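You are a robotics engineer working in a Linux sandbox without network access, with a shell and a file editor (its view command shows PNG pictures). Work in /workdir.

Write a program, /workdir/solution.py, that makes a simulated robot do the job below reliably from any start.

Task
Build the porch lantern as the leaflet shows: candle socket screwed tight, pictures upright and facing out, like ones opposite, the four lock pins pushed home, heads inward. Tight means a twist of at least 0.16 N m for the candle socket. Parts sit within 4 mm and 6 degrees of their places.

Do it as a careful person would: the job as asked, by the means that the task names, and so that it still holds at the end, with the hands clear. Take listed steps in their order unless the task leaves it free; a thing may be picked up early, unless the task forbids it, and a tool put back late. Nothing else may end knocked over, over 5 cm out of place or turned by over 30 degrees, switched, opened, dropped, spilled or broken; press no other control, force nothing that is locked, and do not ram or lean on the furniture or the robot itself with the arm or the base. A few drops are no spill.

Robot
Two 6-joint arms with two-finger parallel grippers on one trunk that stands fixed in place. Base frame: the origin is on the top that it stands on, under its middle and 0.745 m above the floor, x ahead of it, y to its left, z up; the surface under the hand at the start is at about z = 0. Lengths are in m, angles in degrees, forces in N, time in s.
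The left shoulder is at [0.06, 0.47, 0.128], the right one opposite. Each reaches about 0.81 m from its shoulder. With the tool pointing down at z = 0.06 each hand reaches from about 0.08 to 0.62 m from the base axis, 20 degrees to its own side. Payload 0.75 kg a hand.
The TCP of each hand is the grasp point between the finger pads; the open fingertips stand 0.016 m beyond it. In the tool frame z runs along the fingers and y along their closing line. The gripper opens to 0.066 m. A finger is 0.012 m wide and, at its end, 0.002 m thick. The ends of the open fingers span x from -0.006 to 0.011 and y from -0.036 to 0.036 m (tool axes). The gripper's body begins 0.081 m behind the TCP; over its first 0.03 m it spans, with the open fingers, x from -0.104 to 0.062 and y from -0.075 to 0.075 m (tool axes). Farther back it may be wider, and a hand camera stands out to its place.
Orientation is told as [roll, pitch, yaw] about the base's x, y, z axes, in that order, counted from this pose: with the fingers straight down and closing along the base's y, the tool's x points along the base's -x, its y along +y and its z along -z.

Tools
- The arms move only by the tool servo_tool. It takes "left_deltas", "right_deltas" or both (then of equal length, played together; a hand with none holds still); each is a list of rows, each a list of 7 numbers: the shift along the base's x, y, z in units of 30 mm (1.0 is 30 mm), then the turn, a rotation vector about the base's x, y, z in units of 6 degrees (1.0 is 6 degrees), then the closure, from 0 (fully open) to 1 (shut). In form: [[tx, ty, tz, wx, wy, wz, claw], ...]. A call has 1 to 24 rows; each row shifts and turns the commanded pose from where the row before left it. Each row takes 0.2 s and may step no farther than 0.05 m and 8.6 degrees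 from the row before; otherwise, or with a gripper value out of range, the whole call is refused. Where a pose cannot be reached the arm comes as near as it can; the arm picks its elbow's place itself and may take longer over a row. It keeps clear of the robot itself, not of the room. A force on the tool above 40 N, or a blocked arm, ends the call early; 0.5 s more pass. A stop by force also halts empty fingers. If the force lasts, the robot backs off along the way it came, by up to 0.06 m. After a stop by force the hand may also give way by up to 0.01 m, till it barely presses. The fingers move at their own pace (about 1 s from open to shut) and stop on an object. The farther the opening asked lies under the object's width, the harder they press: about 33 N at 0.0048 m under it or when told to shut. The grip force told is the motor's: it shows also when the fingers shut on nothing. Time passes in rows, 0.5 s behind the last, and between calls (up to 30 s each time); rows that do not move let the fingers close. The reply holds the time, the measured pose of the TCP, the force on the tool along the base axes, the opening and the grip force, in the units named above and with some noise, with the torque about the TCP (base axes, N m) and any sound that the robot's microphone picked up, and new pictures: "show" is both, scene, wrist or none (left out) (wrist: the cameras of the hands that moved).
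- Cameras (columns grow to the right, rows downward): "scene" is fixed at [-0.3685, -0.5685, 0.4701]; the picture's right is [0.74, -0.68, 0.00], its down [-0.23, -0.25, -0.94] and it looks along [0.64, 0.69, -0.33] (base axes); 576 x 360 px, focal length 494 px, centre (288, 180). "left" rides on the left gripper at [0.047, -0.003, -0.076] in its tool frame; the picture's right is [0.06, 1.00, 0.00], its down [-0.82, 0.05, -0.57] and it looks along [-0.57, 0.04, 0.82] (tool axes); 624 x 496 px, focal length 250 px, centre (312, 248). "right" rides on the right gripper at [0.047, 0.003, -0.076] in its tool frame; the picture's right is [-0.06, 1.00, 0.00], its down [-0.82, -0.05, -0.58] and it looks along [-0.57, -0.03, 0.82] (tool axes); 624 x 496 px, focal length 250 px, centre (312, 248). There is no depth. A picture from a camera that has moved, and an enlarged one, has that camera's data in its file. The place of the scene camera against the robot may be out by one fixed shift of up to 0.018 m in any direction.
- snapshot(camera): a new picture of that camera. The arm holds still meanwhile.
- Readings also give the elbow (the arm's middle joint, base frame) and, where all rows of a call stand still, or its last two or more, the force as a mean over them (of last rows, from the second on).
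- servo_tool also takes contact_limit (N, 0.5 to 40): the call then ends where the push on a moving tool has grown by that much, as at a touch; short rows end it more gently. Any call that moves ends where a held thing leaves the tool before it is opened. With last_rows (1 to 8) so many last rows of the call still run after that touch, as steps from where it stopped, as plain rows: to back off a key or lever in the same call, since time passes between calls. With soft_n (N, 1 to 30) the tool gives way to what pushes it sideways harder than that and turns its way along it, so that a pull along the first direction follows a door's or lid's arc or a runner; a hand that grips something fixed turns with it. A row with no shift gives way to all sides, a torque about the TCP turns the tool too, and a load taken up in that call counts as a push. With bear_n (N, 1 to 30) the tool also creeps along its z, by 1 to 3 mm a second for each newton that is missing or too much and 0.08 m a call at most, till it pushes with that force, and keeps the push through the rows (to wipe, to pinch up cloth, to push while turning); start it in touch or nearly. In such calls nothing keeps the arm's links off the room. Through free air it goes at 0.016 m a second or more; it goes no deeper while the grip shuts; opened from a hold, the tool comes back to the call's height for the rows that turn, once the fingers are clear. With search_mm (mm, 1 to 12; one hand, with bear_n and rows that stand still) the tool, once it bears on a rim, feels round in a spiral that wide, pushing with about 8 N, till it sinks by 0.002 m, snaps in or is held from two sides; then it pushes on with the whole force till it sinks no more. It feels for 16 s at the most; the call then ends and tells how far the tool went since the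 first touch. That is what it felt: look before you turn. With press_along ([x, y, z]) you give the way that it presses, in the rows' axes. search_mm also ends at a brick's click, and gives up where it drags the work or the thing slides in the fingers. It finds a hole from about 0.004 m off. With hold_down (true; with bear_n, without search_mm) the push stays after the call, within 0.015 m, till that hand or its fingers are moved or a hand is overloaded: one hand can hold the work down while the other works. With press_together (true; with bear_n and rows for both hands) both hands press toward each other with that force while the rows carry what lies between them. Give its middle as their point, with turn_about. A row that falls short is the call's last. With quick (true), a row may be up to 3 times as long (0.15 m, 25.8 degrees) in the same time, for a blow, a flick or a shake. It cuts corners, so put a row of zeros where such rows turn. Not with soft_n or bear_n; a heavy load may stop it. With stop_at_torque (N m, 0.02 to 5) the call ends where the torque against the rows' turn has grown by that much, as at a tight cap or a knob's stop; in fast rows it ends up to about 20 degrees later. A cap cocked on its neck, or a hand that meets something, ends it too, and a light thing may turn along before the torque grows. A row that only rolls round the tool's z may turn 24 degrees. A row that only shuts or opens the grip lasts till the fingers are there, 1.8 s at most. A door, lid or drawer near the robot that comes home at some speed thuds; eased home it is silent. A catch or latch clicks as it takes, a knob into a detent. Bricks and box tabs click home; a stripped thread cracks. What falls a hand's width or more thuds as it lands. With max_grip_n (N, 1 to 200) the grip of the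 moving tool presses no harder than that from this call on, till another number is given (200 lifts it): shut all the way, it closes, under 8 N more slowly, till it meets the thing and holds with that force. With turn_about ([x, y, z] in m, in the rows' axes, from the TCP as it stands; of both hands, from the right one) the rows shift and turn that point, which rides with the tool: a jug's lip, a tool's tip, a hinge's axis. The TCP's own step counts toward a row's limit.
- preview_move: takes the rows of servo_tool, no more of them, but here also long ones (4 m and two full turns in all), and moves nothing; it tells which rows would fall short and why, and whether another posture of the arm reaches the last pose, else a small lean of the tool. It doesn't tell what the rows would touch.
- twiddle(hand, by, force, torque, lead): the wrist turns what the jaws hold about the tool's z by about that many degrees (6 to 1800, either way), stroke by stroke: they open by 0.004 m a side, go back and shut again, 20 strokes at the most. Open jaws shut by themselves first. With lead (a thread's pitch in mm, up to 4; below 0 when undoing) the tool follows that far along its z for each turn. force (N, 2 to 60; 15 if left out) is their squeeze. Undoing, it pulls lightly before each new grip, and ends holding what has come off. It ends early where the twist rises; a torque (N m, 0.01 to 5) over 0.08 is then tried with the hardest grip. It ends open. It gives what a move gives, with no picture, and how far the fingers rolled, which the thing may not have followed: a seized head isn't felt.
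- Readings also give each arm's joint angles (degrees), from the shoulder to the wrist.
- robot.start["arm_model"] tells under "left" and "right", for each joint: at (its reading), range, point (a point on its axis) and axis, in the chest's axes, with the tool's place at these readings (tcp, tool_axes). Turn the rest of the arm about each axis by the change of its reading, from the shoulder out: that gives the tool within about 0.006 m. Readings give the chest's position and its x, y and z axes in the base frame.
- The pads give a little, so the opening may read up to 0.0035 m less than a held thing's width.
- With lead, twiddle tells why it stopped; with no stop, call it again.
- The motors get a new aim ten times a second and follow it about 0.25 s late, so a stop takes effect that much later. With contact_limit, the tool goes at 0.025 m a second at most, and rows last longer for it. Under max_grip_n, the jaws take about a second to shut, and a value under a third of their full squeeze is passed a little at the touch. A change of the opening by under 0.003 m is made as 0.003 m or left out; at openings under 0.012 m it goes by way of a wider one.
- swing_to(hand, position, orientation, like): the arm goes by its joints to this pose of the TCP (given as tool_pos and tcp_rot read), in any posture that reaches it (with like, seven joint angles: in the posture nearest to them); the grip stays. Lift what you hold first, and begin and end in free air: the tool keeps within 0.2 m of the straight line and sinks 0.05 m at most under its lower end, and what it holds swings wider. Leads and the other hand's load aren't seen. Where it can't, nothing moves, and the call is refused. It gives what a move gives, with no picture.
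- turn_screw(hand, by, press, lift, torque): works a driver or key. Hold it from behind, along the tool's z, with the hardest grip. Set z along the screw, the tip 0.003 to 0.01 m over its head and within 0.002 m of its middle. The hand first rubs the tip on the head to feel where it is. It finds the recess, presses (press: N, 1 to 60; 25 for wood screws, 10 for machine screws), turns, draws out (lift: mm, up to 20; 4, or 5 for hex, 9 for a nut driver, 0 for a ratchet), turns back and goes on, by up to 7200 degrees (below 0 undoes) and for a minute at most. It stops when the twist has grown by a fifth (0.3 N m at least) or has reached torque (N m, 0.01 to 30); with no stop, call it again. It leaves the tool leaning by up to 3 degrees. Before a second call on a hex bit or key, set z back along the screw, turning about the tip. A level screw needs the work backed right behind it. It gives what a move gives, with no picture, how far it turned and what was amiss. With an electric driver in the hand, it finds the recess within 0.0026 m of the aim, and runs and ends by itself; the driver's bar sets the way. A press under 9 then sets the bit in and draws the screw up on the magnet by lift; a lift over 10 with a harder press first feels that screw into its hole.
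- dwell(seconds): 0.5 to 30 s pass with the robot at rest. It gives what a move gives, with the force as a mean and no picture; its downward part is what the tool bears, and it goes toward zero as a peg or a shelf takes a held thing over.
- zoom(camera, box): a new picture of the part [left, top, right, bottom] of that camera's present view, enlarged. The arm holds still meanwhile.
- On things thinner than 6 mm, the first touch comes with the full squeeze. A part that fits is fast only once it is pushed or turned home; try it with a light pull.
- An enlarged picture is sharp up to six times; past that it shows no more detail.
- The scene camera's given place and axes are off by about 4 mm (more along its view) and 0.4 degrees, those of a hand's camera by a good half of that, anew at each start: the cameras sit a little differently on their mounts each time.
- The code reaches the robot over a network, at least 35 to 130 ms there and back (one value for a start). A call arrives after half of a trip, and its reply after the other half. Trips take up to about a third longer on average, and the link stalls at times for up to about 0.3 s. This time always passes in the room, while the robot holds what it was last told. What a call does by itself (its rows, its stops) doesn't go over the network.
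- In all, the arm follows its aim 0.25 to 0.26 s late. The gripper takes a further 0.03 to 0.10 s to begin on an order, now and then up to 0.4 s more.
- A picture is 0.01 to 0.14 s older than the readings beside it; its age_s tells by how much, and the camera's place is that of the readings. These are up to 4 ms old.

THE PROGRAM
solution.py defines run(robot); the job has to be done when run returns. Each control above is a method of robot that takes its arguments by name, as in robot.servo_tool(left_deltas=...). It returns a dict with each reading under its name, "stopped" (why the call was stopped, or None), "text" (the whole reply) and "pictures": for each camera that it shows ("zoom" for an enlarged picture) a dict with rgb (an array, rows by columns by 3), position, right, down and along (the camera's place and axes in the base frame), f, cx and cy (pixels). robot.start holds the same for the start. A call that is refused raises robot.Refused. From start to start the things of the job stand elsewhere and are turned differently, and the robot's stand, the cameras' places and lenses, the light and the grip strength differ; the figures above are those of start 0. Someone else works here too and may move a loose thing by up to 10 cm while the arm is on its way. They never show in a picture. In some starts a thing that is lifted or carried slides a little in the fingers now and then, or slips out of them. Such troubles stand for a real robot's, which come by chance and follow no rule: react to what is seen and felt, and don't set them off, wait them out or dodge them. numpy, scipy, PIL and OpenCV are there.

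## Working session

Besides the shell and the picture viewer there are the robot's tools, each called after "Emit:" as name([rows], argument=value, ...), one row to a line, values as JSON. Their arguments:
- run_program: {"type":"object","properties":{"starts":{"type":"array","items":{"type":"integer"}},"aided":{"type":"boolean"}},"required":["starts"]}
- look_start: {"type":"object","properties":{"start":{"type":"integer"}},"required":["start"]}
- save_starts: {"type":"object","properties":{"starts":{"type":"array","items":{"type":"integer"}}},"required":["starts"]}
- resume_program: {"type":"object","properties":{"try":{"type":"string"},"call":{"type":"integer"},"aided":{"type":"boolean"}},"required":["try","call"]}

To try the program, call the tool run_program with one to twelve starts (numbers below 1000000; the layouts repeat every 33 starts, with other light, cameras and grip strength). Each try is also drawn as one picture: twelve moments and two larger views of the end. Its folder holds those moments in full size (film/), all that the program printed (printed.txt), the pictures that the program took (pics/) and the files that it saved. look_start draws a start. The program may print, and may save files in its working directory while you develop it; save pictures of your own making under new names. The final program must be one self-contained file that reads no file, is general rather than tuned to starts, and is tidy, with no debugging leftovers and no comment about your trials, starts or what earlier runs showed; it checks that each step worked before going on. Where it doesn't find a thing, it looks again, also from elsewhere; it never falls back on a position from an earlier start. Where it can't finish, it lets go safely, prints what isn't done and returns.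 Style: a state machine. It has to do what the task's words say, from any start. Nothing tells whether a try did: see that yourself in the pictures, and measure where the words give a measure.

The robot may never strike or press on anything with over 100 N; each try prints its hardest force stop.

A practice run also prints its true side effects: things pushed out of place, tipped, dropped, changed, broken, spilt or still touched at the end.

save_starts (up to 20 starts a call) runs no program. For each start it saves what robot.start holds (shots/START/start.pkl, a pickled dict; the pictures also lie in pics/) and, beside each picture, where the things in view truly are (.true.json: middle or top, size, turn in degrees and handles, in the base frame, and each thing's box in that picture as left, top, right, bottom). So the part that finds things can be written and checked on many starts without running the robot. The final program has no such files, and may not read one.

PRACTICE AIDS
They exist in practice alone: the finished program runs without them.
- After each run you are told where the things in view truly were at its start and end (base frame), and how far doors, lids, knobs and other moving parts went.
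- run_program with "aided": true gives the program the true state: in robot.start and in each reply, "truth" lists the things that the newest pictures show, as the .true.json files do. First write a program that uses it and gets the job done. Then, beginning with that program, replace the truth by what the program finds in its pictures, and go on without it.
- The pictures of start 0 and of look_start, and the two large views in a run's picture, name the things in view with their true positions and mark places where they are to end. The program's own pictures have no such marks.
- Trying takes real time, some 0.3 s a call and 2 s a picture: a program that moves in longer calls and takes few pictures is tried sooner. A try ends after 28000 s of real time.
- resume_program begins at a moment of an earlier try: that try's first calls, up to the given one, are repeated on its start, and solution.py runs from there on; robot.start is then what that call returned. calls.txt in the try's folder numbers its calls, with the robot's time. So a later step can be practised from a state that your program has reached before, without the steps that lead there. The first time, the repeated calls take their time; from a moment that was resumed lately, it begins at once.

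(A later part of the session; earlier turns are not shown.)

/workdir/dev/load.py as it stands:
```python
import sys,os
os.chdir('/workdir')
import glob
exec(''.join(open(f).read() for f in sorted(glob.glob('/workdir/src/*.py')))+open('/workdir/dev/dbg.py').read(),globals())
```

```bash
cd /workdir; ls; ls dev; wc -l src/*.py; cat dev/dbg.py; cat /tmp/m.py; cat dev/build.sh
```

```text
dev
pics
runs
shots
solution.py
src
start0
a.png
b.png
b1.py
build.sh
c1.py
cal0.pkl
col.pkl
col.py
d_base.png
d_candle.png
d_frame.png
d_panel.png
d_pin.png
d_post.png
d_socket.png
dbg.py
dims.py
e1.py
e2.py
e3.py
e4.py
e5.py
e6.py
ed.py
ex2.py
exlib.py
extra_dims.py
fake.py
fit0.py
forces.py
fr.py
geo.py
kin.py
l1.png
l14.png
l23.png
lag.py
lay0.png
lay1.png
layouts.py
lf.sh
lg.sh
lint.py
load.py
m1.png
m2.png
mon.sh
mont.py
o1.txt
o2.txt
plan.py
reach.py
rect.py
t.py
top.py
truth.py
vis0.py
wide.py
   179 src/a_base.py
   236 src/b_shapes.py
   191 src/c_vision.py
   237 src/d_world.py
   255 src/e_arm.py
   147 src/f_find.py
   138 src/g_plan.py
   248 src/h_eyes.py
   469 src/i_grips.py
   627 src/z_job.py
  2727 total


# ================= dev harness =================
import pickle,io,os,time,traceback,sys
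cv2.setNumThreads(1)
np.set_printoptions(precision=2,suppress=True,linewidth=200)
G=globals();D=dict(n=0,pic=0,job=None,truth=None,t=0,t0=time.time())
class Pk(pickle.Pickler):
    def persistent_id(s,o):
        if isinstance(o,(Shape,Pattern)) or (isinstance(o,type) and G.get(o.__name__) is o):
            for k,v in G.items():
                if v is o: return k
            for k,v in PATTERNS.items():
                if v is o: return 'PATTERNS["%s"]'%k
                if v.shape is o: return 'PATTERNS["%s"].shape'%k
        if isinstance(o,Picture): return 'None'
        if isinstance(o,Grip):
            for sh,gs in GRIPS.items():
                if o in gs: return 'GRIPS[%s][%d]'%(s.persistent_id(sh),gs.index(o))
        if o is D.get('robot',D): return 'D.get("robot")'
class Up(pickle.Unpickler):
    def persistent_load(s,k): return eval(k,G)
def dump(o,f):
    with open(f,'wb') as h: Pk(h).dump(o)
def undump(f): return Up(open(f,'rb')).load()
def log(*a):
    if D.get('robot') is None: return print(f"[{D['n']} p{D['pic']}]",*a,flush=True)
    with open('log.txt','a') as h: print(f"[{D['n']} p{D['pic']} {D['t']:.0f}s]",*a,file=h)
def say(*a): log(*a);print(f"[{D['n']} {D['t']:.0f}s]",*a,flush=True)
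def six(v): return np.r_[v[:3]*1e3,v[3:]/DEG].round(1)
def nm(b): return b.name.replace(' ','')+(str([x for x in b.world.bodies if x.name==b.name].index(b)) if b.name in('post','panel','pin') else '')
def wrap(cls,name):
    old=getattr(cls,name)
    def deco(f): setattr(cls,name,lambda *a,**k: f(old,*a,**k))
    return deco
def overlay(p):
    if not hasattr(p,'im'): p.im=cv2.resize((255*(p.rgb[:,:,::-1]/255.)**.75).astype(np.uint8),None,fx=1.5,fy=1.5,interpolation=cv2.INTER_CUBIC)
    return p.im
def show(im,fit,s=1.5):
    for u,n,m in zip(fit.samples.pixels,fit.samples.normals,fit.matches):
        t=np.array([n[1],-n[0]])*1.5;a,b=((u-t+.5)*s-.5)*16,((u+t+.5)*s-.5)*16
        cv2.line(im,tuple(a.astype(int)),tuple(b.astype(int)),(0 if fit.good else 255,int(255*min(1,2*m)),int(255*min(1,2-2*m))),1,cv2.LINE_AA,4)
@wrap(Link,'call')
def _(old,s,name,**k):
    D['n']+=1;r=old(s,name,**k);D['t']=r.get('time',D['t']);D['reply']=r
    if r.get('truth'): D['truth']=r['truth']
    if r['stopped']: log('STOPPED',name,r['stopped'])
    snd=[l for l in r['text'].split('\n') if l.strip() and not l.startswith(('left_','right_','time','chest','stopped','left joints allow','right joints allow')) and 'stops so far' not in l and name not in('zoom','snapshot')]
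    if snd: log(snd)
    return r
@wrap(Eyes,'shoot')
def _(old,s,*a,**k):
    p=old(s,*a,**k)
    if p is not None:
        D['pic']+=1;p.id=D['pic'];ok,enc=cv2.imencode('.png',p.rgb)
        dump((s.world,p.camera,dict(f=p.focal,cx=p.centre[0]+.5,cy=p.centre[1]+.5),enc),f'w{p.id:03d}.pkl');cv2.imwrite(f'o{p.id:03d}.jpg',overlay(p))
    return p
@wrap(World,'fit')
def _(old,s,p,b,*a,**k):
    e=inverse(p.camera.pose())@b.pose();f=old(s,p,b,*a,**k)
    if f:
        D.setdefault('fits',[]).append(f"{'G' if k.get('load') else ''}{nm(b)} {f.count} {f.support:.2f} s{f.surprise:.1f}{'' if f.good else ' BAD'} {norm((f.relative-e)[:3]@np.r_[f.samples.points.mean(0),1])*1e3:.1f}")
        if not D.get('inm'): log(p.camera.name,'fit',D['fits'].pop())
        if not k.get('load'): show(overlay(p),f)
        if hasattr(p,'id'): cv2.imwrite(f'o{p.id:03d}.jpg',p.im)
    return f
@wrap(World,'measure')
def _(old,s,p,*a,**k):
    D['inm']=1;D['fits']=[];r=old(s,p,*a,**k);D['inm']=0;log(f'o{getattr(p,"id",0):03d}',p.camera.name,'z%.1f'%(p.focal/p.camera.lens.focal),'|'.join(D['fits']));return r
@wrap(World,'track')
def _(old,s,p,b,*a):
    n=len(D.setdefault('fits',[]));r=old(s,p,b,*a)
    if r[1]: D['fits'][-1]+=' JUMP'
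    else: del D['fits'][n+1:]
    return r
def reload_pic(f):
    w,cam,d,enc=undump(f);d['rgb']=cv2.imdecode(enc,1);return w,Picture(d,cam)
def report(job):
    for a in job.world.arms: log(a.name,'off',a.linkage.offsets/DEG,'sh',six(difference(a.nominal,a.shoulder.local)),'cam',six(difference(a.mount,a.camera.local)))
    log('; '.join(f"{nm(b)} {(b.middle()*1e3).round().astype(int)} {yaw_of(b.pose())/DEG:.0f}" if b.known else nm(b)+' ???' for b in job.world.bodies))
@wrap(Arm,'follow')
def _(old,s,path,*a,**k):
    s.lastlead=np.sign(path[-1]-([s.joints]+[p for p in path if p is not path[-1]])[-1])*k.get('free',True);r=old(s,path,*a,**k);s.lastlead=np.zeros(6);g=s.pose_at(path[-1]);rp=D['reply']
    log(' mv',s.name[0],len(path),'' if k.get('free',True) else 'C','at',(s.pose()[:3,3]*1e3).round(1),'miss',((s.pose()-g)[:3,3]*1e3).round(1),(turn_vector(s.pose()@inverse(g))/DEG).round(1),'F',rp[s.name+'_wrist_force'],'Mz',rp[s.name+'_ft_torque'][2],'w',round(s.opening*1e3,1),'eq',((s.joints-path[-1])/DEG).round(1).tolist(),'sag',(s.sag/DEG).round(1).tolist());return r
@wrap(Arm,'advance')
def _(old,s,goal,points,way,*a,**k):
    D['adv']=(s,apply(inverse(goal),points),points,way,[]);r=old(s,goal,points,way,*a,**k);o=D.pop('adv')[4]
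    log(' adv',s.name[0],'left %.1f'%(r*1e3),'(lat|left|F)',' '.join(o),'rot',(turn_vector(s.pose()@inverse(goal))/DEG).round(1),'w',round(s.opening*1e3,1));return r
@wrap(Arm,'send')
def _(old,s,rows,**k):
    q0=s.joints;r=old(s,rows,**k)
    if 'adv' in D:
        _,ri,pt,way,o=D['adv'];e=pt-apply(s.pose(),ri);l=e@way;o.append('%.1f|%.1f|%.0f'%(norm(e-np.outer(l,way),axis=1).max()*1e3,l.mean()*1e3,-np.array(D['reply'][s.name+'_wrist_force'])@way))
    elif not r:
        with open('moves.txt','a') as h: print(s.side,int(bool(s.held)),len(rows),*np.r_[q0,s.joints,solve_joints(s.command),getattr(s,'lastlead',np.zeros(6))].round(5),file=h)
    return r
@wrap(Arm,'set_opening')
def _(old,s,o,**k):
    a=s.pose();r=old(s,o,**k);log(' grip',s.name[0],round(o*1e3,1),'->',round(s.opening*1e3,1),D['reply'][s.name+'_gripper_force'],'shift',((s.pose()-a)[:3,3]*1e3).round(1));return r
def dm(m): return f"{nm(m.body)} {m.arm.name} grip{GRIPS[m.body.shape].index(m.grip) if m.grip in GRIPS[m.body.shape] else ''} lean{m.grip.lean} {(m.grip.pose[:3,3]*1e3).round()} -> {m.seat and (m.seat.home()[:3,3]*1e3).round()} short{m.short*1e3:.0f}"+(' THEN '+dm(m.then) if m.then else '')
@wrap(Planner,'best')
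def _(old,s,*a,**k):
    t=time.process_time();r=old(s,*a,**k)
    if not D.get('quiet'): log('PLAN %.1f'%r[0],r[1] and dm(r[1]),'%.0fs'%(time.process_time()-t))
    return r
@wrap(Seat,'doubt')
def _(old,s,b):
    r=old(s,b);log(' doubt %.2f'%(norm(r)*1e3),'miss',((apply(b.pose(),s.keys)-s.targets())*1e3).round(1).tolist() if s.mates else '','inhand',six(difference(inverse(D['job'].move.grip.pose),b.local)));return r
DEFAULTS=dict(move=None,failures=0,setbacks=0,strokes=0)
@wrap(Arm,'twist')
def _(old,s):
    r=old(s);log(' twist %.3f j6 %.1f'%(r,s.joints[5]/DEG));return r
def upgrade(job):
    job.setbacks=0
    if 'PATCH' in G: PATCH(job)
@wrap(Job,'verify')
def _(old,s):
    b=s.move.body
    try: return old(s)
    finally:
        if b.seat: log('SEATED',nm(b),six(difference(b.seat.home(),b.pose())),'dd %.2f'%(b.seat.depth_doubt(b)*1e3),'fast',b.fast,'base',(s.base.pose()[:2,3]*1e3).round(1),'%.1f'%(yaw_of(s.base.pose())/DEG))
@wrap(Job,'feed')
def _(old,s,*a,**k):
    r=old(s,*a,**k)
    if s.move.seat.mates and s.state=='insert' and k.get('guided'): s.move.seat.doubt(s.move.body)
    return r
@wrap(Job,'survey')
def _(old,s):
    try: return old(s)
    finally: report(s)
def run(robot):
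    D['robot']=robot
    if RESUME:
        job,D['n'],D['pic']=undump(RESUME);job.link.robot=robot;upgrade(job)
    else: job=Job(robot)
    D['job']=job
    for name in STATES:
        @wrap(Job,name)
        def _(old,s,*a,name=name):
            if not a:
                dump((s,D['n'],D['pic']),f"s{D['n']:04d}_{name}.pkl");log('==',name,f"real {time.time()-D['t0']:.0f} cpu {time.process_time():.0f}")
                if name=='approach': log('MOVE',dm(s.move))
                if STOP(s,name): raise KeyboardInterrupt
            try: return old(s,*a)
            except StepFailed as e: log('FAILED',name,e);raise
            except ValueError: log('FAILED',traceback.format_exc());raise
    try: job.run()
    except KeyboardInterrupt: pass
    except Exception: log(traceback.format_exc());say(' '.join(l.strip() for l in traceback.format_exc().split('\n') if '^' not in l and '~' not in l)[-400:])
    report(job);dump((job,D['n'],D['pic']),'end.pkl');say(f"END {job.state} real {time.time()-D['t0']:.0f} cpu {time.process_time():.0f}")
exec(open('/workdir/dev/load.py').read())
e=Eyes.__new__(Eyes)
def go(k,n,names):
    w,p=reload_pic(f'runs/035_start{k}/w{n:03d}.pkl');e.world=w;e.picture=p;p.id=n
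    for b in w.bodies:
        if b.name=='panel' and not b.kind: b.shape=UNREAD_PANEL
    t=time.time();e.measure(p,[b for b in w.bodies if nm(b) in names]);print('   %.1fs'%(time.time()-t));return w,p
os.makedirs('/tmp/o',exist_ok=True)
_w=cv2.imwrite;cv2.imwrite=lambda f,im:_w('/tmp/o/'+f,im)
go(12,197,['panel1']);go(29,158,['panel0']);go(14,191,['panel0']);go(16,57,[]);go(7,82,['candle']);go(14,103,['post0','post1','post2','post3'])
for n in (97,98,102,103):
    w,p=go(16,n,['panelholder','panel0','panel1']);P=[b for b in w.bodies if b.name=='panel']
    for b in P: b.kind=None;e.identify(b)
    print([b.kind for b in P])
#!/bin/bash
# usage: build.sh [resume pkl|-] [stop expr over s,name] ; dev build with harness
cd /workdir; R=${1:--}; [ "$R" = "-" ] && R=None || R="'/workdir/$R'"
S=$(python - <<'PY'
import re
t=open('/workdir/src/z_job.py').read()
print([m for m in re.findall(r"    def (\w+)\(self\):",t) if f"'{m}'" in t])
PY
)
{ cat src/*.py dev/dbg.py; echo "RESUME=$R"; echo "STOP=lambda s,name: ${2:-False}"; echo "STATES=$S"; [ -f dev/extra.py ] && cat dev/extra.py; } > solution.py
python -c "exec(open('/workdir/solution.py').read());print(STATES)"
```

```bash
cd /workdir; sed -i "s/if hasattr(p,'id'): cv2.imwrite(f'o{p.id:03d}.jpg',p.im)/if hasattr(p,'id'): cv2.imwrite(f'o{p.id:03d}.jpg',overlay(p))/" dev/dbg.py; python /tmp/m.py | cut -c1-330; cat src/z_job.py
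```

```text
[0 p0] o197 right z1.4 Gbase 385 0.80 s2.1 0.8|panel1 238 0.77 s2.2 1.6|frame 15 0.91 s0.8 1.2|post0 112 0.91 s0.4 0.1|post1 97 0.85 s0.9 0.2|post2 24 0.75 s1.8 0.4|post3 86 0.71 s2.4 0.5|panel0 29 0.62 s0.4 0.1
   0.5s
[0 p0] o158 left z1.7 Gbase 94 0.70 s0.5 0.3|Gpanelholder 232 0.71 s0.8 0.4|panel0 158 0.67 s1.2 0.1|panel0 156 0.81 s1.2 0.4 JUMP|panelholder 17 0.79 s0.2 0.1|post0 46 0.53 s0.6 0.2|post2 50 0.81 s0.5 0.1|panel1 27 0.78 s0.8 0.2|panel2 186 0.71 s0.9 0.3
   0.8s
[0 p0] o191 right z2.5 Gbase 566 0.85 s2.1 0.8|panel0 470 0.79 s3.8 1.7|frame 167 0.92 s1.9 1.0|post0 100 0.90 s3.1 0.6|post1 196 0.94 s2.6 0.7|post2 87 0.76 s2.9 0.6|post3 107 0.82 s3.0 0.7|panel3 37 0.50 s0.2 BAD 0.0|postholder 128 0.68 s2.0 0.5|candle 15 0.78 s0.4 0.1|pin0 33 0.73 s0.3 0.1|pin1 28 0.76 s1.1 0.2|pin2 12 0.56 s
   0.6s
[0 p0] o057 left z2.6 Gbase 316 0.80 s1.6 0.4|Gpanelholder 157 0.36 s1.0 BAD 0.9|Gpanelholder 159 0.71 s6.4 BAD 12.6|Gpanelholder 160 0.72 s2.5 13.0 JUMP|Gpostholder 1363 0.54 s2.1 1.2|base 176 0.88 s1.1 0.7|panelholder 107 0.67 s0.3 0.1|post0 381 0.63 s1.9 0.8|post1 342 0.67 s2.4 0.6|post2 284 0.70 s0.9 0.2|post3 271 0.77 s2.0 
   1.6s
[0 p0] o082 right z1.6 Gbase 288 0.70 s0.7 0.2|Gpostholder 120 0.79 s1.6 0.9|base 129 0.85 s0.7 0.4|candle 110 0.33 s2.8 BAD 1.7|candle 112 0.41 s2.6 BAD 2.7|candle 119 0.63 s3.1 12.2 JUMP|post0 25 0.86 s0.5 0.2|postholder 67 0.91 s0.5 0.2|socket 93 0.85 s0.7 0.3
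   1.0s
[0 p0] o103 left z2.1 post1 231 0.56 s1.7 1.7|postholder 83 0.76 s2.0 0.8|pin1 38 0.77 s1.1 0.3
   0.6s
[0 p0] o097 right z2.0 Gpanelholder 863 0.83 s1.0 0.3|panelholder 122 0.89 s1.7 1.2|panel0 75 0.90 s1.9 0.7|panel1 196 0.87 s2.5 0.5|panel2 170 0.88 s1.7 0.4|panel3 308 0.81 s1.2 0.9
   0.7s
[None, None, 'pine', 'maple']
[0 p0] o098 right z2.0 Gbase 53 0.79 s0.4 0.3|Gpanelholder 1751 0.70 s1.0 0.3|base 35 0.76 s0.4 0.2|panelholder 168 0.68 s1.7 0.8|panel0 130 0.87 s1.9 0.4|panel1 190 0.82 s1.5 0.2|post1 11 0.77 s0.1 0.0|panel2 715 0.72 s0.5 0.2|panel3 502 0.72 s1.8 0.4
   1.2s
[None, None, 'pine', 'maple']
[0 p0] o102 right z2.4 Gpanelholder 1317 0.75 s3.0 1.0|panelholder 292 0.66 s2.0 1.0|panel0 213 0.94 s1.4 0.4|panel1 177 0.91 s1.8 0.3|panel2 483 0.84 s1.6 0.3|panel3 119 0.92 s0.4 0.1
   0.6s
['maple', 'pine', 'pine', 'maple']
[0 p0] o103 right z2.1 Gpanelholder 1792 0.76 s1.1 0.4|panelholder 178 0.68 s0.9 0.5|panel0 781 0.74 s0.7 0.2|panel1 194 0.92 s1.1 0.2|panel2 592 0.78 s0.6 0.0
   0.9s
[None, None, 'pine', 'maple']
# ---------------------------------------------------------------- the job

TIGHT = 0.29
TIGHT_WHEN_SLIPPING = 0.23
HOME = 2.5 * MM
NEARLY_HOME = 3.5 * MM
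JAMMING = {PANEL: 7.0, SOCKET: 7.0}
MOST_SETBACKS = 8
MOST_ROUNDS = 120
MOST_WINDING = 8 * 360 * DEG
PLAYS = {SOCKET: spread([0.3, 0.3, 1.5], 0.5), CANDLE: spread([0.5, 0.5, 2], [0.7, 0.7, 5]),
         POST: spread(0.3, [0.5, 0.5, 1.5]), PANEL: spread(0.6, 0.5), FRAME: spread(0.8, 0.4),
         PIN: spread([2, 0.4, 0.4], 3)}
JOSTLED = spread([1, 1, 0.05], [0.05, 0.05, 0.6])


class Job:
    """The state machine. Each state is a method that returns the next state.

    `choose` settles what comes next. A part goes by `approach`, `grasp`, `carry`, `align`, `insert`,
    `press`, `release` and `verify`. A state whose check fails leads to `recover`.
    """

    def __init__(self, robot):
        self.world = World()
        self.link = Link(robot, self.world)
        self.left, self.right = (Arm(self.world, self.link, name) for name in ('left', 'right'))
        self.eyes = Eyes(self.world, self.link)
        add = self.world.add
        self.base, self.frame = add('base', BASE), add('frame', FRAME)
        self.socket, self.candle = add('socket', SOCKET), add('candle', CANDLE)
        self.holder, self.rack = add('post holder', POST_HOLDER), add('panel holder', PANEL_HOLDER)
        self.leaflet = add('leaflet', LEAFLET)
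        self.posts = [add('post', POST) for _ in range(4)]
        self.panels = [add('panel', UNREAD_PANEL) for _ in range(4)]
        self.pins = [add('pin', PIN) for _ in range(4)]
        self.parts = [self.socket, self.candle, *self.posts, *self.panels, self.frame, *self.pins]
        self.post_seats = [post_seat(self.base, corner) for corner in range(4)]
        self.panel_seats, self.frame_seats, self.pin_seats = [], [], []
        self.state, self.move, self.passed = 'calibrate', None, set()
        self.rounds, self.setbacks, self.wound, self.tries = 0, 0, 0.0, collections.Counter()

    def run(self):
        while self.state:
            try:
                self.state = getattr(self, self.state)()
            except (StepFailed, ValueError) as failure:
                print(f'{self.state}: {failure}')
                self.setbacks += 1
                self.state = 'recover' if self.setbacks < MOST_SETBACKS else 'give_up'

    # ------------------------------------------------------------ helpers

    def other(self, arm):
        return self.right if arm is self.left else self.left

    def park(self, arm):
        joints = np.array([-25 * arm.side, -42, 108, 0, 80, 0]) * DEG
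        if norm(joints - arm.joints) > 0.1:
            travel(arm, joints)

    def free_arm(self, point):
        """The empty hand that is nearest to a point, with the other one out of its way."""
        arm = nearest_arm([arm for arm in self.world.arms if not arm.held], point)
        if not self.other(arm).held:
            self.park(self.other(arm))
        return arm

    def noise(self):
        return min(0.5 * self.setbacks, 2)

    def back_off(self, arm, opening):
        """Opens the fingers and draws the hand back."""
        arm.held = None
        arm.set_opening(min(opening, WIDEST))
        arm.shift(-arm.pose()[:3, 2] * STANDOFF, 6 * MM)

    # ------------------------------------------------------------ getting to know the table

    def calibrate(self):
        """Finds the base and learns from it how the arms truly stand."""
        self.world.floor, self.world.area[1, 0] = TALLEST, 0.52
        self.base.known = False
        for arm in self.world.arms:
            arm.doubt_calibration()
        self.park(self.right)
        for _ in range(8):
            if not self.base.known:
                self.eyes.scan(self.left, [self.base], np.array([0.34, 0.08, 0]))
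        if not self.base.known:
            raise StepFailed('the base was not found')
        album = self.eyes.calibrate(self.left, self.base, 6)
        self.park(self.left)
        album += self.eyes.calibrate(self.right, self.base, 6)
        self.eyes.recalibrate(self.base, album)
        self.passed.add('calibrate')
        return 'survey'

    def survey(self):
        """Looks over the table till every thing is found, first round where a lost one was last."""
        wanted = [body for body in self.world.bodies if not body.known and body is not self.rack]
        if 'survey' in self.passed:
            wanted = [body for body in wanted if body is not self.leaflet]
        self.eyes.times_seen[:] = 0
        for view, side in enumerate([-1] * 3 + [1] * 4 + [-1, -1, 1, 1] * 3):
            missing = [body for body in wanted if not body.known]
            if not missing:
                break
            self.world.floor = min(max(2 * body.shape.half[2] for body in missing) + 0.03, TALLEST)
            focus = missing[0].last_place if view < 5 else None
            rails = [panel.middle() for panel in self.panels if panel.known]
            if rails and not self.rack.known and view % 3:
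                focus = rails[0]
            self.eyes.scan(self.free_arm(np.array([0.3, side, 0]) if focus is None else focus), missing, focus)
            self.fill_holders()
        self.passed.add('survey')
        self.world.floor, self.world.area = 0.0, WORK_AREA
        missing = [body for body in wanted if not body.known and body is not self.leaflet]
        if missing:
            raise StepFailed(f'the {missing[0].name} was not found')
        return 'choose'

    def seek(self):
        """Looks for a thing that the pictures no longer show where it was, with the hands kept high."""
        body = min(self.doubted(), key=lambda one: one.parent is not None)
        body.agreement = TRUSTED
        if body.parent is None and body in self.parts:
            body.lose()
        elif body.parent is None:
            self.world.floor = TALLEST
            for arm in self.world.arms:
                self.park(arm)
            if not self.eyes.relocate(self.free_arm(body.middle()), body) and (body.load() or body is self.base):
                body.miss()
                raise StepFailed(f'the {body.name} was not found again')
        else:
            body.loosen(body.slack)
            if not self.examine(body, self.free_arm(body.middle()), 2):
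                body.lose()
            elif body.seat and body is not self.socket:
                body.fast = body.seat.shortfall(body) < NEARLY_HOME
        return 'choose'

    def doubted(self):
        return [body for body in self.world.bodies if body.known and body.agreement < DOUBTED
                and body not in (self.left.held, self.right.held)]

    def fill_holders(self):
        """A found holder tells where its posts are, and the panels where their holder is."""
        if self.holder.known and 'posts' not in self.passed:
            self.passed.add('posts')
            for post, place in zip(self.posts, POST_PLACES):
                post.put(self.holder, self.holder.pose() @ pose(place * MM), IN_HOLDER)
                post.sunk = POST_FOOT * MM
        if all(panel.known for panel in self.panels) and not self.rack.known:
            self.place_rack(np.array([apply(panel.pose(), UP * PANEL_HEIGHT * MM) for panel in self.panels]))

    def place_rack(self, rails):
        """Sets the panels' holder under their top rails; a rail that is out of line is sought anew."""
        across = np.linalg.svd(rails[:, :2] - rails[:, :2].mean(0))[2][0]
        normals = np.array([panel.pose()[:2, 1] for panel in self.panels])
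        normal = np.sign(normals @ across) @ normals
        where = pose(rails.mean(0) * (1, 1, 0), rot_z(np.arctan2(-normal[0], normal[1])))
        tops = np.array(sorted(apply(inverse(where), rails)[:, :2] / MM, key=lambda top: top[1]))
        if np.abs(tops - np.c_[np.zeros(4), RACK_SLOTS]).max() > 18:
            self.panels[norm(rails - np.median(rails, axis=0), axis=1).argmax()].known = False
            return
        self.rack.put(None, where, spread([7, 5, 0.3], [0.1, 0.1, 2.5]), SHOVED)
        for panel, slot, top in zip(self.panels, RACK_SLOTS, tops):
            lean = np.clip((slot - top[1]) / PANEL_HEIGHT, -3 * DEG, 3 * DEG)
            panel.put(self.rack, where @ pose(np.array([0, slot, RACK_FLOOR]) * MM, rot_x(lean)), IN_RACK)
            panel.sunk = 18 * MM

    def study_posts(self):
        """Looks at the posts' heads from three sides for their grooves and holes."""
        posts, arm, lines = [post for post in self.posts if not post.seat], self.free_arm(self.holder.middle()), []
        for _ in range(3):
            heads = np.vstack([apply(post.pose(), box(12, 12, 110, POST_TOP) * MM) for post in posts])
            self.eyes.aim(arm, heads, posts, (0.16, 0.26), lines, steep=0.65)
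            self.eyes.look(arm.camera, [self.holder], heads)
            for post in posts:
                self.eyes.orient(post)
            lines.append(self.eyes.line_of_sight(arm.camera, heads))
        if not all(post.votes.any() for post in posts):
            raise StepFailed('the grooves of the posts were not made out')
        return 'choose'

    def study_panels(self):
        """Reads the panels' pictures, and settles their sides by the way the frame is best put on."""
        for attempt in range(12):
            unread = [panel for panel in self.panels if not panel.kind]
            if not unread:
                break
            panel = unread[attempt % len(unread)]
            likely = next((other.pose()[:3, 1] for other in self.panels if other.kind), panel.middle())
            turned_away = (panel.pose()[:3, 1] @ likely < 0) != (attempt % 3 == 2)
            where, arm = panel.pose() @ pose(rotation=rot_z(np.pi * turned_away)), self.free_arm(panel.middle())
            self.eyes.aim(arm, apply(where, OVER_MOTIF[::7]), distances=(0.2, 0.34), steep=0.85, front=-where[:3, 1])
            self.eyes.look(arm.camera, [self.rack, *unread], np.vstack([panel.corners() for panel in self.panels]))
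            for panel in unread:
                self.eyes.identify(panel)
        kinds = collections.Counter(panel.kind for panel in self.panels)
        if kinds['maple'] != 2 or kinds['pine'] != 2:
            for panel in self.panels:
                if kinds[panel.kind] > 2:
                    panel.kind, panel.shape = None, UNREAD_PANEL
            raise StepFailed('the pictures on the panels were not made out')
        posts = [seat.body for seat in self.post_seats]
        quarter = min((0, 1), key=lambda first: Planner(
            self.world, [self.frame], [frame_seat(self.base, posts, first + half) for half in (0, 2)]).best()[0])
        self.frame_seats = [frame_seat(self.base, posts, quarter + half) for half in (0, 2)]
        self.panel_seats = [panel_seat(self.base, posts, (quarter + side) % 4) for side in range(4)]
        self.pin_seats = [pin_seat(post) for post in posts]
        return 'choose'

    # ------------------------------------------------------------ settling what comes next

    def next_step(self):
        """The parts and the seats of the first step of the leaflet that is not done."""
        maples, pines = ([panel for panel in self.panels if panel.kind in (kind, None)] for kind in ('maple', 'pine'))
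        steps = [([self.socket], socket_seats(self.base)), ([self.candle], candle_seats(self.socket)),
                 (self.posts, self.post_seats), (maples, self.panel_seats[::2]), (pines, self.panel_seats[1::2]),
                 ([self.frame], self.frame_seats), (self.pins, self.pin_seats)]
        for parts, seats in steps:
            bodies = [body for body in parts if not body.seat]
            if bodies:
                return bodies, [seat for seat in seats if not seat.body]
        return [], []

    def room_making_move(self):
        """A move that clears the place where the lantern is to stand, or draws a far base there."""
        small = [self.socket, self.candle, *self.pins]
        for body in (*small, self.base):
            if body in self.passed or self.tries[body] == 3 or self.socket.seat:
                continue
            self.tries[body] += 1
            goal = building_place(self.world, self.base, small if body in small else [])
            future = [(blend(self.base.pose(), goal, share), BASE) for share in (0.5, 1)]
            if body in self.pins:
                move = plan_clearing(self.world, body, future + [(goal, LANTERN)], self.parts[:-4])
            elif np.allclose(goal, self.base.pose()):
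                move = None
            elif body in small:
< truncated lines 268-348 >
...cal, body.sunk, body.slack) if body.sunk else None
        take_in_hand(body, arm, grip)
        if body is self.base:
            return 'drag'
        if body.seat:
            return 'screw' if body is self.socket else 'press'
        if giver.held:
            self.back_off(giver, giver.grip.width + SPARE)
            self.park(giver)
            self.eyes.look(arm.camera, [body])
            return 'choose'
        self.eyes.look(arm.camera, [body])
        arm.shift((body.pose()[:3, 2] if body.sunk else UP) * (body.sunk + HOVER))
        body.sunk = 0.0
        body.loosen(body.slack / 16)
        self.eyes.look(arm.camera, [body])
        return 'carry'

    def drag(self):
        """Slides the base over the table by its stud, with the finger tips resting on it."""
        self.move.arm.shift((self.move.seat.home() - self.base.pose())[:3, 3] * (1, 1, 0) - 1.5 * MM * UP)
        self.passed.add(self.base)
        return 'release'

    def carry(self):
        """Takes the part to just before its seat, or to where the other hand is to take it."""
        body, arm, seat = self.move.body, self.move.arm, self.move.seat
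        self.park(self.other(arm))
        travel(arm, arm.joints_for((seat.home() if self.move.then else seat.waiting()) @ inverse(body.local)))
        body.loosen(body.slack / 36)
        if not self.move.then:
            return 'align' if seat.mates else 'press'
        for camera in (arm.camera, self.eyes.scene):
            self.eyes.look(camera, [body])
        self.move = self.move.then
        return 'approach'

    # ------------------------------------------------------------ putting it in

    def tool_goal(self, gap):
        """The tool's pose that brings the held part to a gap before its first touch."""
        return self.move.seat.path(gap) @ inverse(self.move.body.local)

    def sight(self, cameras):
        """Measures the held part against its mates, as a whole and where they are to meet."""
        body, seat = self.move.body, self.move.seat
        pairs = np.stack([apply(body.pose(), seat.keys), seat.targets()], axis=1)
        for camera in cameras:
            self.eyes.look(camera, [body, *seat.mates], np.vstack([body.corners(), *pairs]), 0.02)
            for pair in pairs:
                if norm(seat.doubt(body)) > 0.4 * seat.play:
                    self.eyes.look(camera, [body, *seat.mates], pair, 0.02)

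    def sight_from_aside(self, limits):
        """Lets the other hand look from new sides, once for each limit that the doubt is over, in plays."""
        body, arm, seat = self.move.body, self.move.arm, self.move.seat
        for limit in limits:
            doubt, observer = seat.doubt(body), self.other(arm)
            if norm(doubt) > limit * seat.play:
                points = np.vstack([apply(body.pose(), seat.keys), seat.targets()])
                points = np.vstack([points + offset for offset in box(8, 8, -4, 12) * MM])
                future = arm.solids(arm.joints_for(self.tool_goal(self.move.short - seat.depth)))
                self.eyes.aim(observer, points, unlike=[doubt / norm(doubt)], extra=future, steep=0.4)
                self.sight([observer.camera])
        if self.base.agreement < DOUBTED + 0.1:
            self.base.miss()
            raise StepFailed('the base is not where it was')
        if norm(seat.doubt(body)) > 3 * seat.play:
            raise StepFailed(f'the pictures do not tell where the {body.name} is')

    def align(self):
        """Measures the part against its seat, by its own hand's camera and from the side."""
        self.sight([self.move.arm.camera, self.eyes.scene])
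        self.sight_from_aside((0.55, 0.55, 1.3, 1.3))
        return 'insert'

    def feed(self, gap, step, way=None, **options):
        """Moves the held part along its seat's way to a gap; gives what is left of that way."""
        body, seat, goal = self.move.body, self.move.seat, self.tool_goal(gap)
        keys = apply(goal @ body.local, seat.keys if seat.mates else [(0, 0, 0)])
        return self.move.arm.advance(goal, keys, seat.heading() if way is None else way, step,
                                     most=JAMMING.get(body.shape, np.inf), **options)

    def insert(self):
        """Starts the part in its seat, and feels whether it goes in."""
        body, arm, seat = self.move.body, self.move.arm, self.move.seat
        if body.shape is PIN:
            self.feed(HOVER / 2, 2 * MM, -UP)
        elif seat.lead_in and self.feed(seat.lead_in - 5 * MM, 2.5 * MM) > 2.5 * MM or self.feed(10 * MM, 3 * MM) > 4 * MM:
            raise StepFailed(f'the {body.name} met something on its way in')
        self.sight([arm.camera])
        if norm(seat.doubt(body)) > seat.play:
            self.sight([self.other(arm).camera])
        self.sight_from_aside((1.5, 1.5))
        reach = min(seat.depth - self.move.short, 7 * MM)
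        if reach - self.feed(-reach, 1.8 * MM, guided=reach - 3 * MM) < min(3.5 * MM, seat.depth / 4):
            raise StepFailed(f'the {body.name} did not go in')
        body.seat, seat.body = seat, body
        return 'screw' if body is self.socket else 'press'

    def press(self):
        """Moves the part on till it is home, or as near to that as the hand can go.

        A panel outside its grooves would fall over, so it is let go only if it went in freely and shows there.
        """
        body, arm, seat, short = self.move.body, self.move.arm, self.move.seat, self.move.short
        beyond = 0.0 if short else 4 * MM if seat.parent and seat.way[2] else 1.5 * MM
        left = self.feed(short - seat.depth - beyond, 5 * MM, guided=np.inf, patience=8 * MM)
        if body.shape is PANEL:
            cameras = (arm.camera, self.other(arm).camera, self.eyes.scene)
            if left > 20 * MM or not any(body in self.eyes.look(camera, [body, *seat.mates]) for camera in cameras):
                body.unseat()
                raise StepFailed('the panel does not run in its grooves')
        return 'release'

    def pinch(self):
        """Squeezes a pin home between its head and the far side of the tenon."""
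        pin, arm, grip = self.move.body, self.move.arm, self.move.grip
        self.reach_in()
        arm.close_along(grip.width + 2 * MM, PINCHED, pin.seat.heading() * (grip.width - PINCHED) / 2)
        arm.set_opening(0)
        out = arm.opening + 1.2 * MM - PINCHED
        out, doubt = (max(out, 0), 0.5) if out > -1.5 * MM else (pin.seat.shortfall(pin) / 2, 8)
        pin.put(pin.seat.parent, pin.seat.home() @ pose((-out, 0, 0)), spread([doubt, 0.5, 0.5], 2), PLAYS[PIN])
        self.back_off(arm, arm.opening + SPARE)
        return 'verify'

    def screw(self):
        """Turns the socket by one stroke, and presses on it so that the base does not turn along."""
        arm, tight = self.move.arm, False
        if tilt_of(arm.pose() @ inverse(self.move.grip.pose)) > 4 * DEG:
            self.wound += 90 * DEG
            return 'regrip'
        end = arm.joints[5] + Room(arm, [self.base]).free_roll(1, self.move.grip.width + SPARE)
        self.wound += max(end - arm.joints[5], 90 * DEG)
        for _ in range(6):
            arm.bear_down(9 * MM)
            if end - arm.joints[5] < 4 * DEG or not arm.roll(end - arm.joints[5], 5 * DEG, stop_at_torque=0.1):
                break
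            tight = self.tighten(end)
            if tight:
                break
        self.base.loosen(spread([1, 1, 0], [0, 0, 2]))
        return 'release' if tight else 'regrip'

    def tighten(self, end):
        """Turns on in small steps while the socket resists; True once the twist is high, or stays fairly high."""
        arm, twists = self.move.arm, []
        arm.bear_down(9 * MM)
        for _ in range(int((end - arm.joints[5]) / (2 * DEG))):
            arm.roll(2 * DEG, 1.1 * DEG)
            twists.append(arm.twist())
            if twists[-1] > TIGHT or len(twists) > 7 and np.median(twists[-5:]) > TIGHT_WHEN_SLIPPING:
                return True
            if len(twists) > 4 and max(twists[-3:]) < 0.12:
                break
        return False

    def regrip(self):
        """Lets go of the socket and turns the hand back for the next stroke."""
        arm, grip = self.move.arm, self.move.grip
        self.let_go(grip.width + SPARE)
        if self.wound > MOST_WINDING:
            self.socket.unseat()
            self.socket.sunk, self.wound = 8 * MM, 0.0
            raise StepFailed('the socket does not come tight')
        arm.roll(Room(arm, [self.base]).free_roll(-1, grip.width + SPARE), 8 * DEG)
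        self.eyes.look(arm.camera, [self.socket, self.base])
        spin = yaw_of(inverse(self.socket.pose()) @ arm.pose() @ inverse(grip.pose))
        self.socket.put(self.base, self.socket.pose() @ pose(rotation=rot_z(spin)), PLAYS[SOCKET])
        return 'grasp'

    def let_go(self, opening):
        """Leaves the part in its seat or on the table."""
        body, arm, seat = self.move.body, self.move.arm, self.move.seat
        where = body.pose()
        arm.relax()
        if body.seat:
            out = max(seat.shortfall(body), 0) if body.shape in (PIN, SOCKET) else 0
            body.put(seat.parent, seat.home() @ pose(-seat.way * out), PLAYS[body.shape])
            self.base.loosen(JOSTLED)
        else:
            resting = pose(where[:3, 3] * (1, 1, 0), rot_z(yaw_of(where)))
            body.put(None, resting, spread([1.5, 1.5, 0.3], [0.2, 0.2, 5]), SHOVED)
        self.back_off(arm, opening)

    def release(self):
        """Lets go; how far in the part has come is then left to the pictures."""
        body, seat = self.move.body, self.move.seat
        out = max(seat.shortfall(body), 0) if body.shape is not PIN else 0
        self.let_go(self.move.grip.width + LOOSE)
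        if body.seat:
            body.loosen(spread(np.abs(seat.way) * (3 + out / MM / 2), 0))
        return 'verify'

    # ------------------------------------------------------------ checking

    def examine(self, body, arm, first_view=0):
        """Looks at a part, also from new places, till it is clear how it sits; False if it does not show.

        A look from above or from afar tells the height poorly, so a part that seems off is looked at again.
        """
        seen, lines, seat = False, [], body.seat
        for view in range(first_view, 4):
            if view > 1:
                self.eyes.aim(arm, body.corners(), [body], unlike=lines, steep=0.5)
            camera = self.eyes.scene if view == 1 else arm.camera
            seen |= body in self.eyes.look(camera, [body, self.base], body.corners(), 0.03)
            lines.append(self.eyes.line_of_sight(arm.camera, body.corners()))
            if seen and (not seat or seat.depth_doubt(body) < MM):
                if not seat or view > 1 or not seat.way[2] or abs(seat.shortfall(body)) < HOME:
                    break
                body.loosen(spread([0, 0, 3], 0))
        if seat and seat.shortfall(body) < -5 * MM:
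            body.put(seat.parent, seat.home(), PLAYS[body.shape])
            return False
        return seen

    def verify(self):
        """Checks that the part sits where it should; else it is pressed again, or taken out."""
        body, seat = self.move.body, self.move.body.seat
        if not self.examine(body, self.move.arm):
            body.miss()
            raise StepFailed(f'the {body.name} is not where it was left')
        if seat:
            out = seat.shortfall(body)
            if out > seat.depth - 2 * MM:
                body.unseat()
                body.sunk = max(seat.depth + seat.lead_in - out, 0) * abs(seat.way[2])
                raise StepFailed(f'the {body.name} is not in its seat')
            body.fast = out < HOME
            if body.fast:
                self.setbacks = 0
            elif not self.move.short:
                raise StepFailed(f'the {body.name} stands {out / MM:.0f} mm out')
        return 'choose'

    def inspect(self):
        """Looks the finished lantern over, and takes the hands away."""
        arm = self.free_arm(self.base.middle())
        for pin in self.pins:
            pin.loosen(PLAYS[PIN])
        heads = np.vstack([pin.corners() for pin in self.pins])
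        self.eyes.aim(arm, heads, self.pins, (0.2, 0.35), steep=0.9)
        self.eyes.look(arm.camera, [self.frame, *self.pins])
        for pin in self.pins:
            pin.fast = pin.seat.shortfall(pin) < NEARLY_HOME
        if not all(pin.fast for pin in self.pins):
            raise StepFailed('a pin has come out again')
        return 'finish'

    # ------------------------------------------------------------ when a step fails

    def recover(self):
        """Frees a held part from its seat, or the hand from a seated part, for a new try."""
        if self.move and not self.move.body.known:
            self.guess_fall(self.move.body, self.move.seat)
        for arm in self.world.arms:
            arm.anchor()
            body, seat = arm.held, self.move and self.move.seat
            if body and (body.seat or body is self.base):
                self.let_go(arm.grip.width + LOOSE)
            elif body:
                body.loosen(body.slack / 9)
                if seat and seat.mates and norm(seat.across() @ difference(seat.home(), body.pose())[:3]) < 0.03:
                    way_out = seat.depth + seat.lead_in + 12 * MM - seat.shortfall(body)
                    if way_out > -HOVER:
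                        arm.shift(-seat.heading() * max(way_out, 5 * MM))
        return 'choose'

    def guess_fall(self, body, seat):
        """A part that slipped right over its holder or its seat is first sought there."""
        def over(where):
            return norm((where - body.pose())[:2, 3]) < 12 * MM
        if body.origin and over(body.origin[0].pose() @ body.origin[1]):
            holder, local, body.sunk, slack = body.origin
            body.put(holder, holder.pose() @ local, slack)
        elif seat and seat.mates and over(seat.home()):
            body.put(seat.parent, seat.home(), PLAYS[body.shape] + spread(np.abs(seat.way) * 8, 0))
            body.seat, seat.body = seat, body
        body.agreement, self.move = 0.0, None

    def give_up(self):
        """Sets down what a hand still holds."""
        for arm in self.world.arms:
            with contextlib.suppress(StepFailed):
                if arm.held and not arm.held.seat and arm.held is not self.base:
                    set_down(arm)
            with contextlib.suppress(StepFailed):
                if arm.held:
                    self.back_off(arm, arm.grip.width + SPARE)
        return 'finish'

    def finish(self):
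        for arm in self.world.arms:
            with contextlib.suppress(StepFailed):
                self.park(arm)
        undone = [body.name for body in self.parts if not body.fast]
        print('Not in place: ' + ', '.join(undone) if undone else 'The lantern is built.')
        return None


def run(robot):
    Job(robot).run()
```

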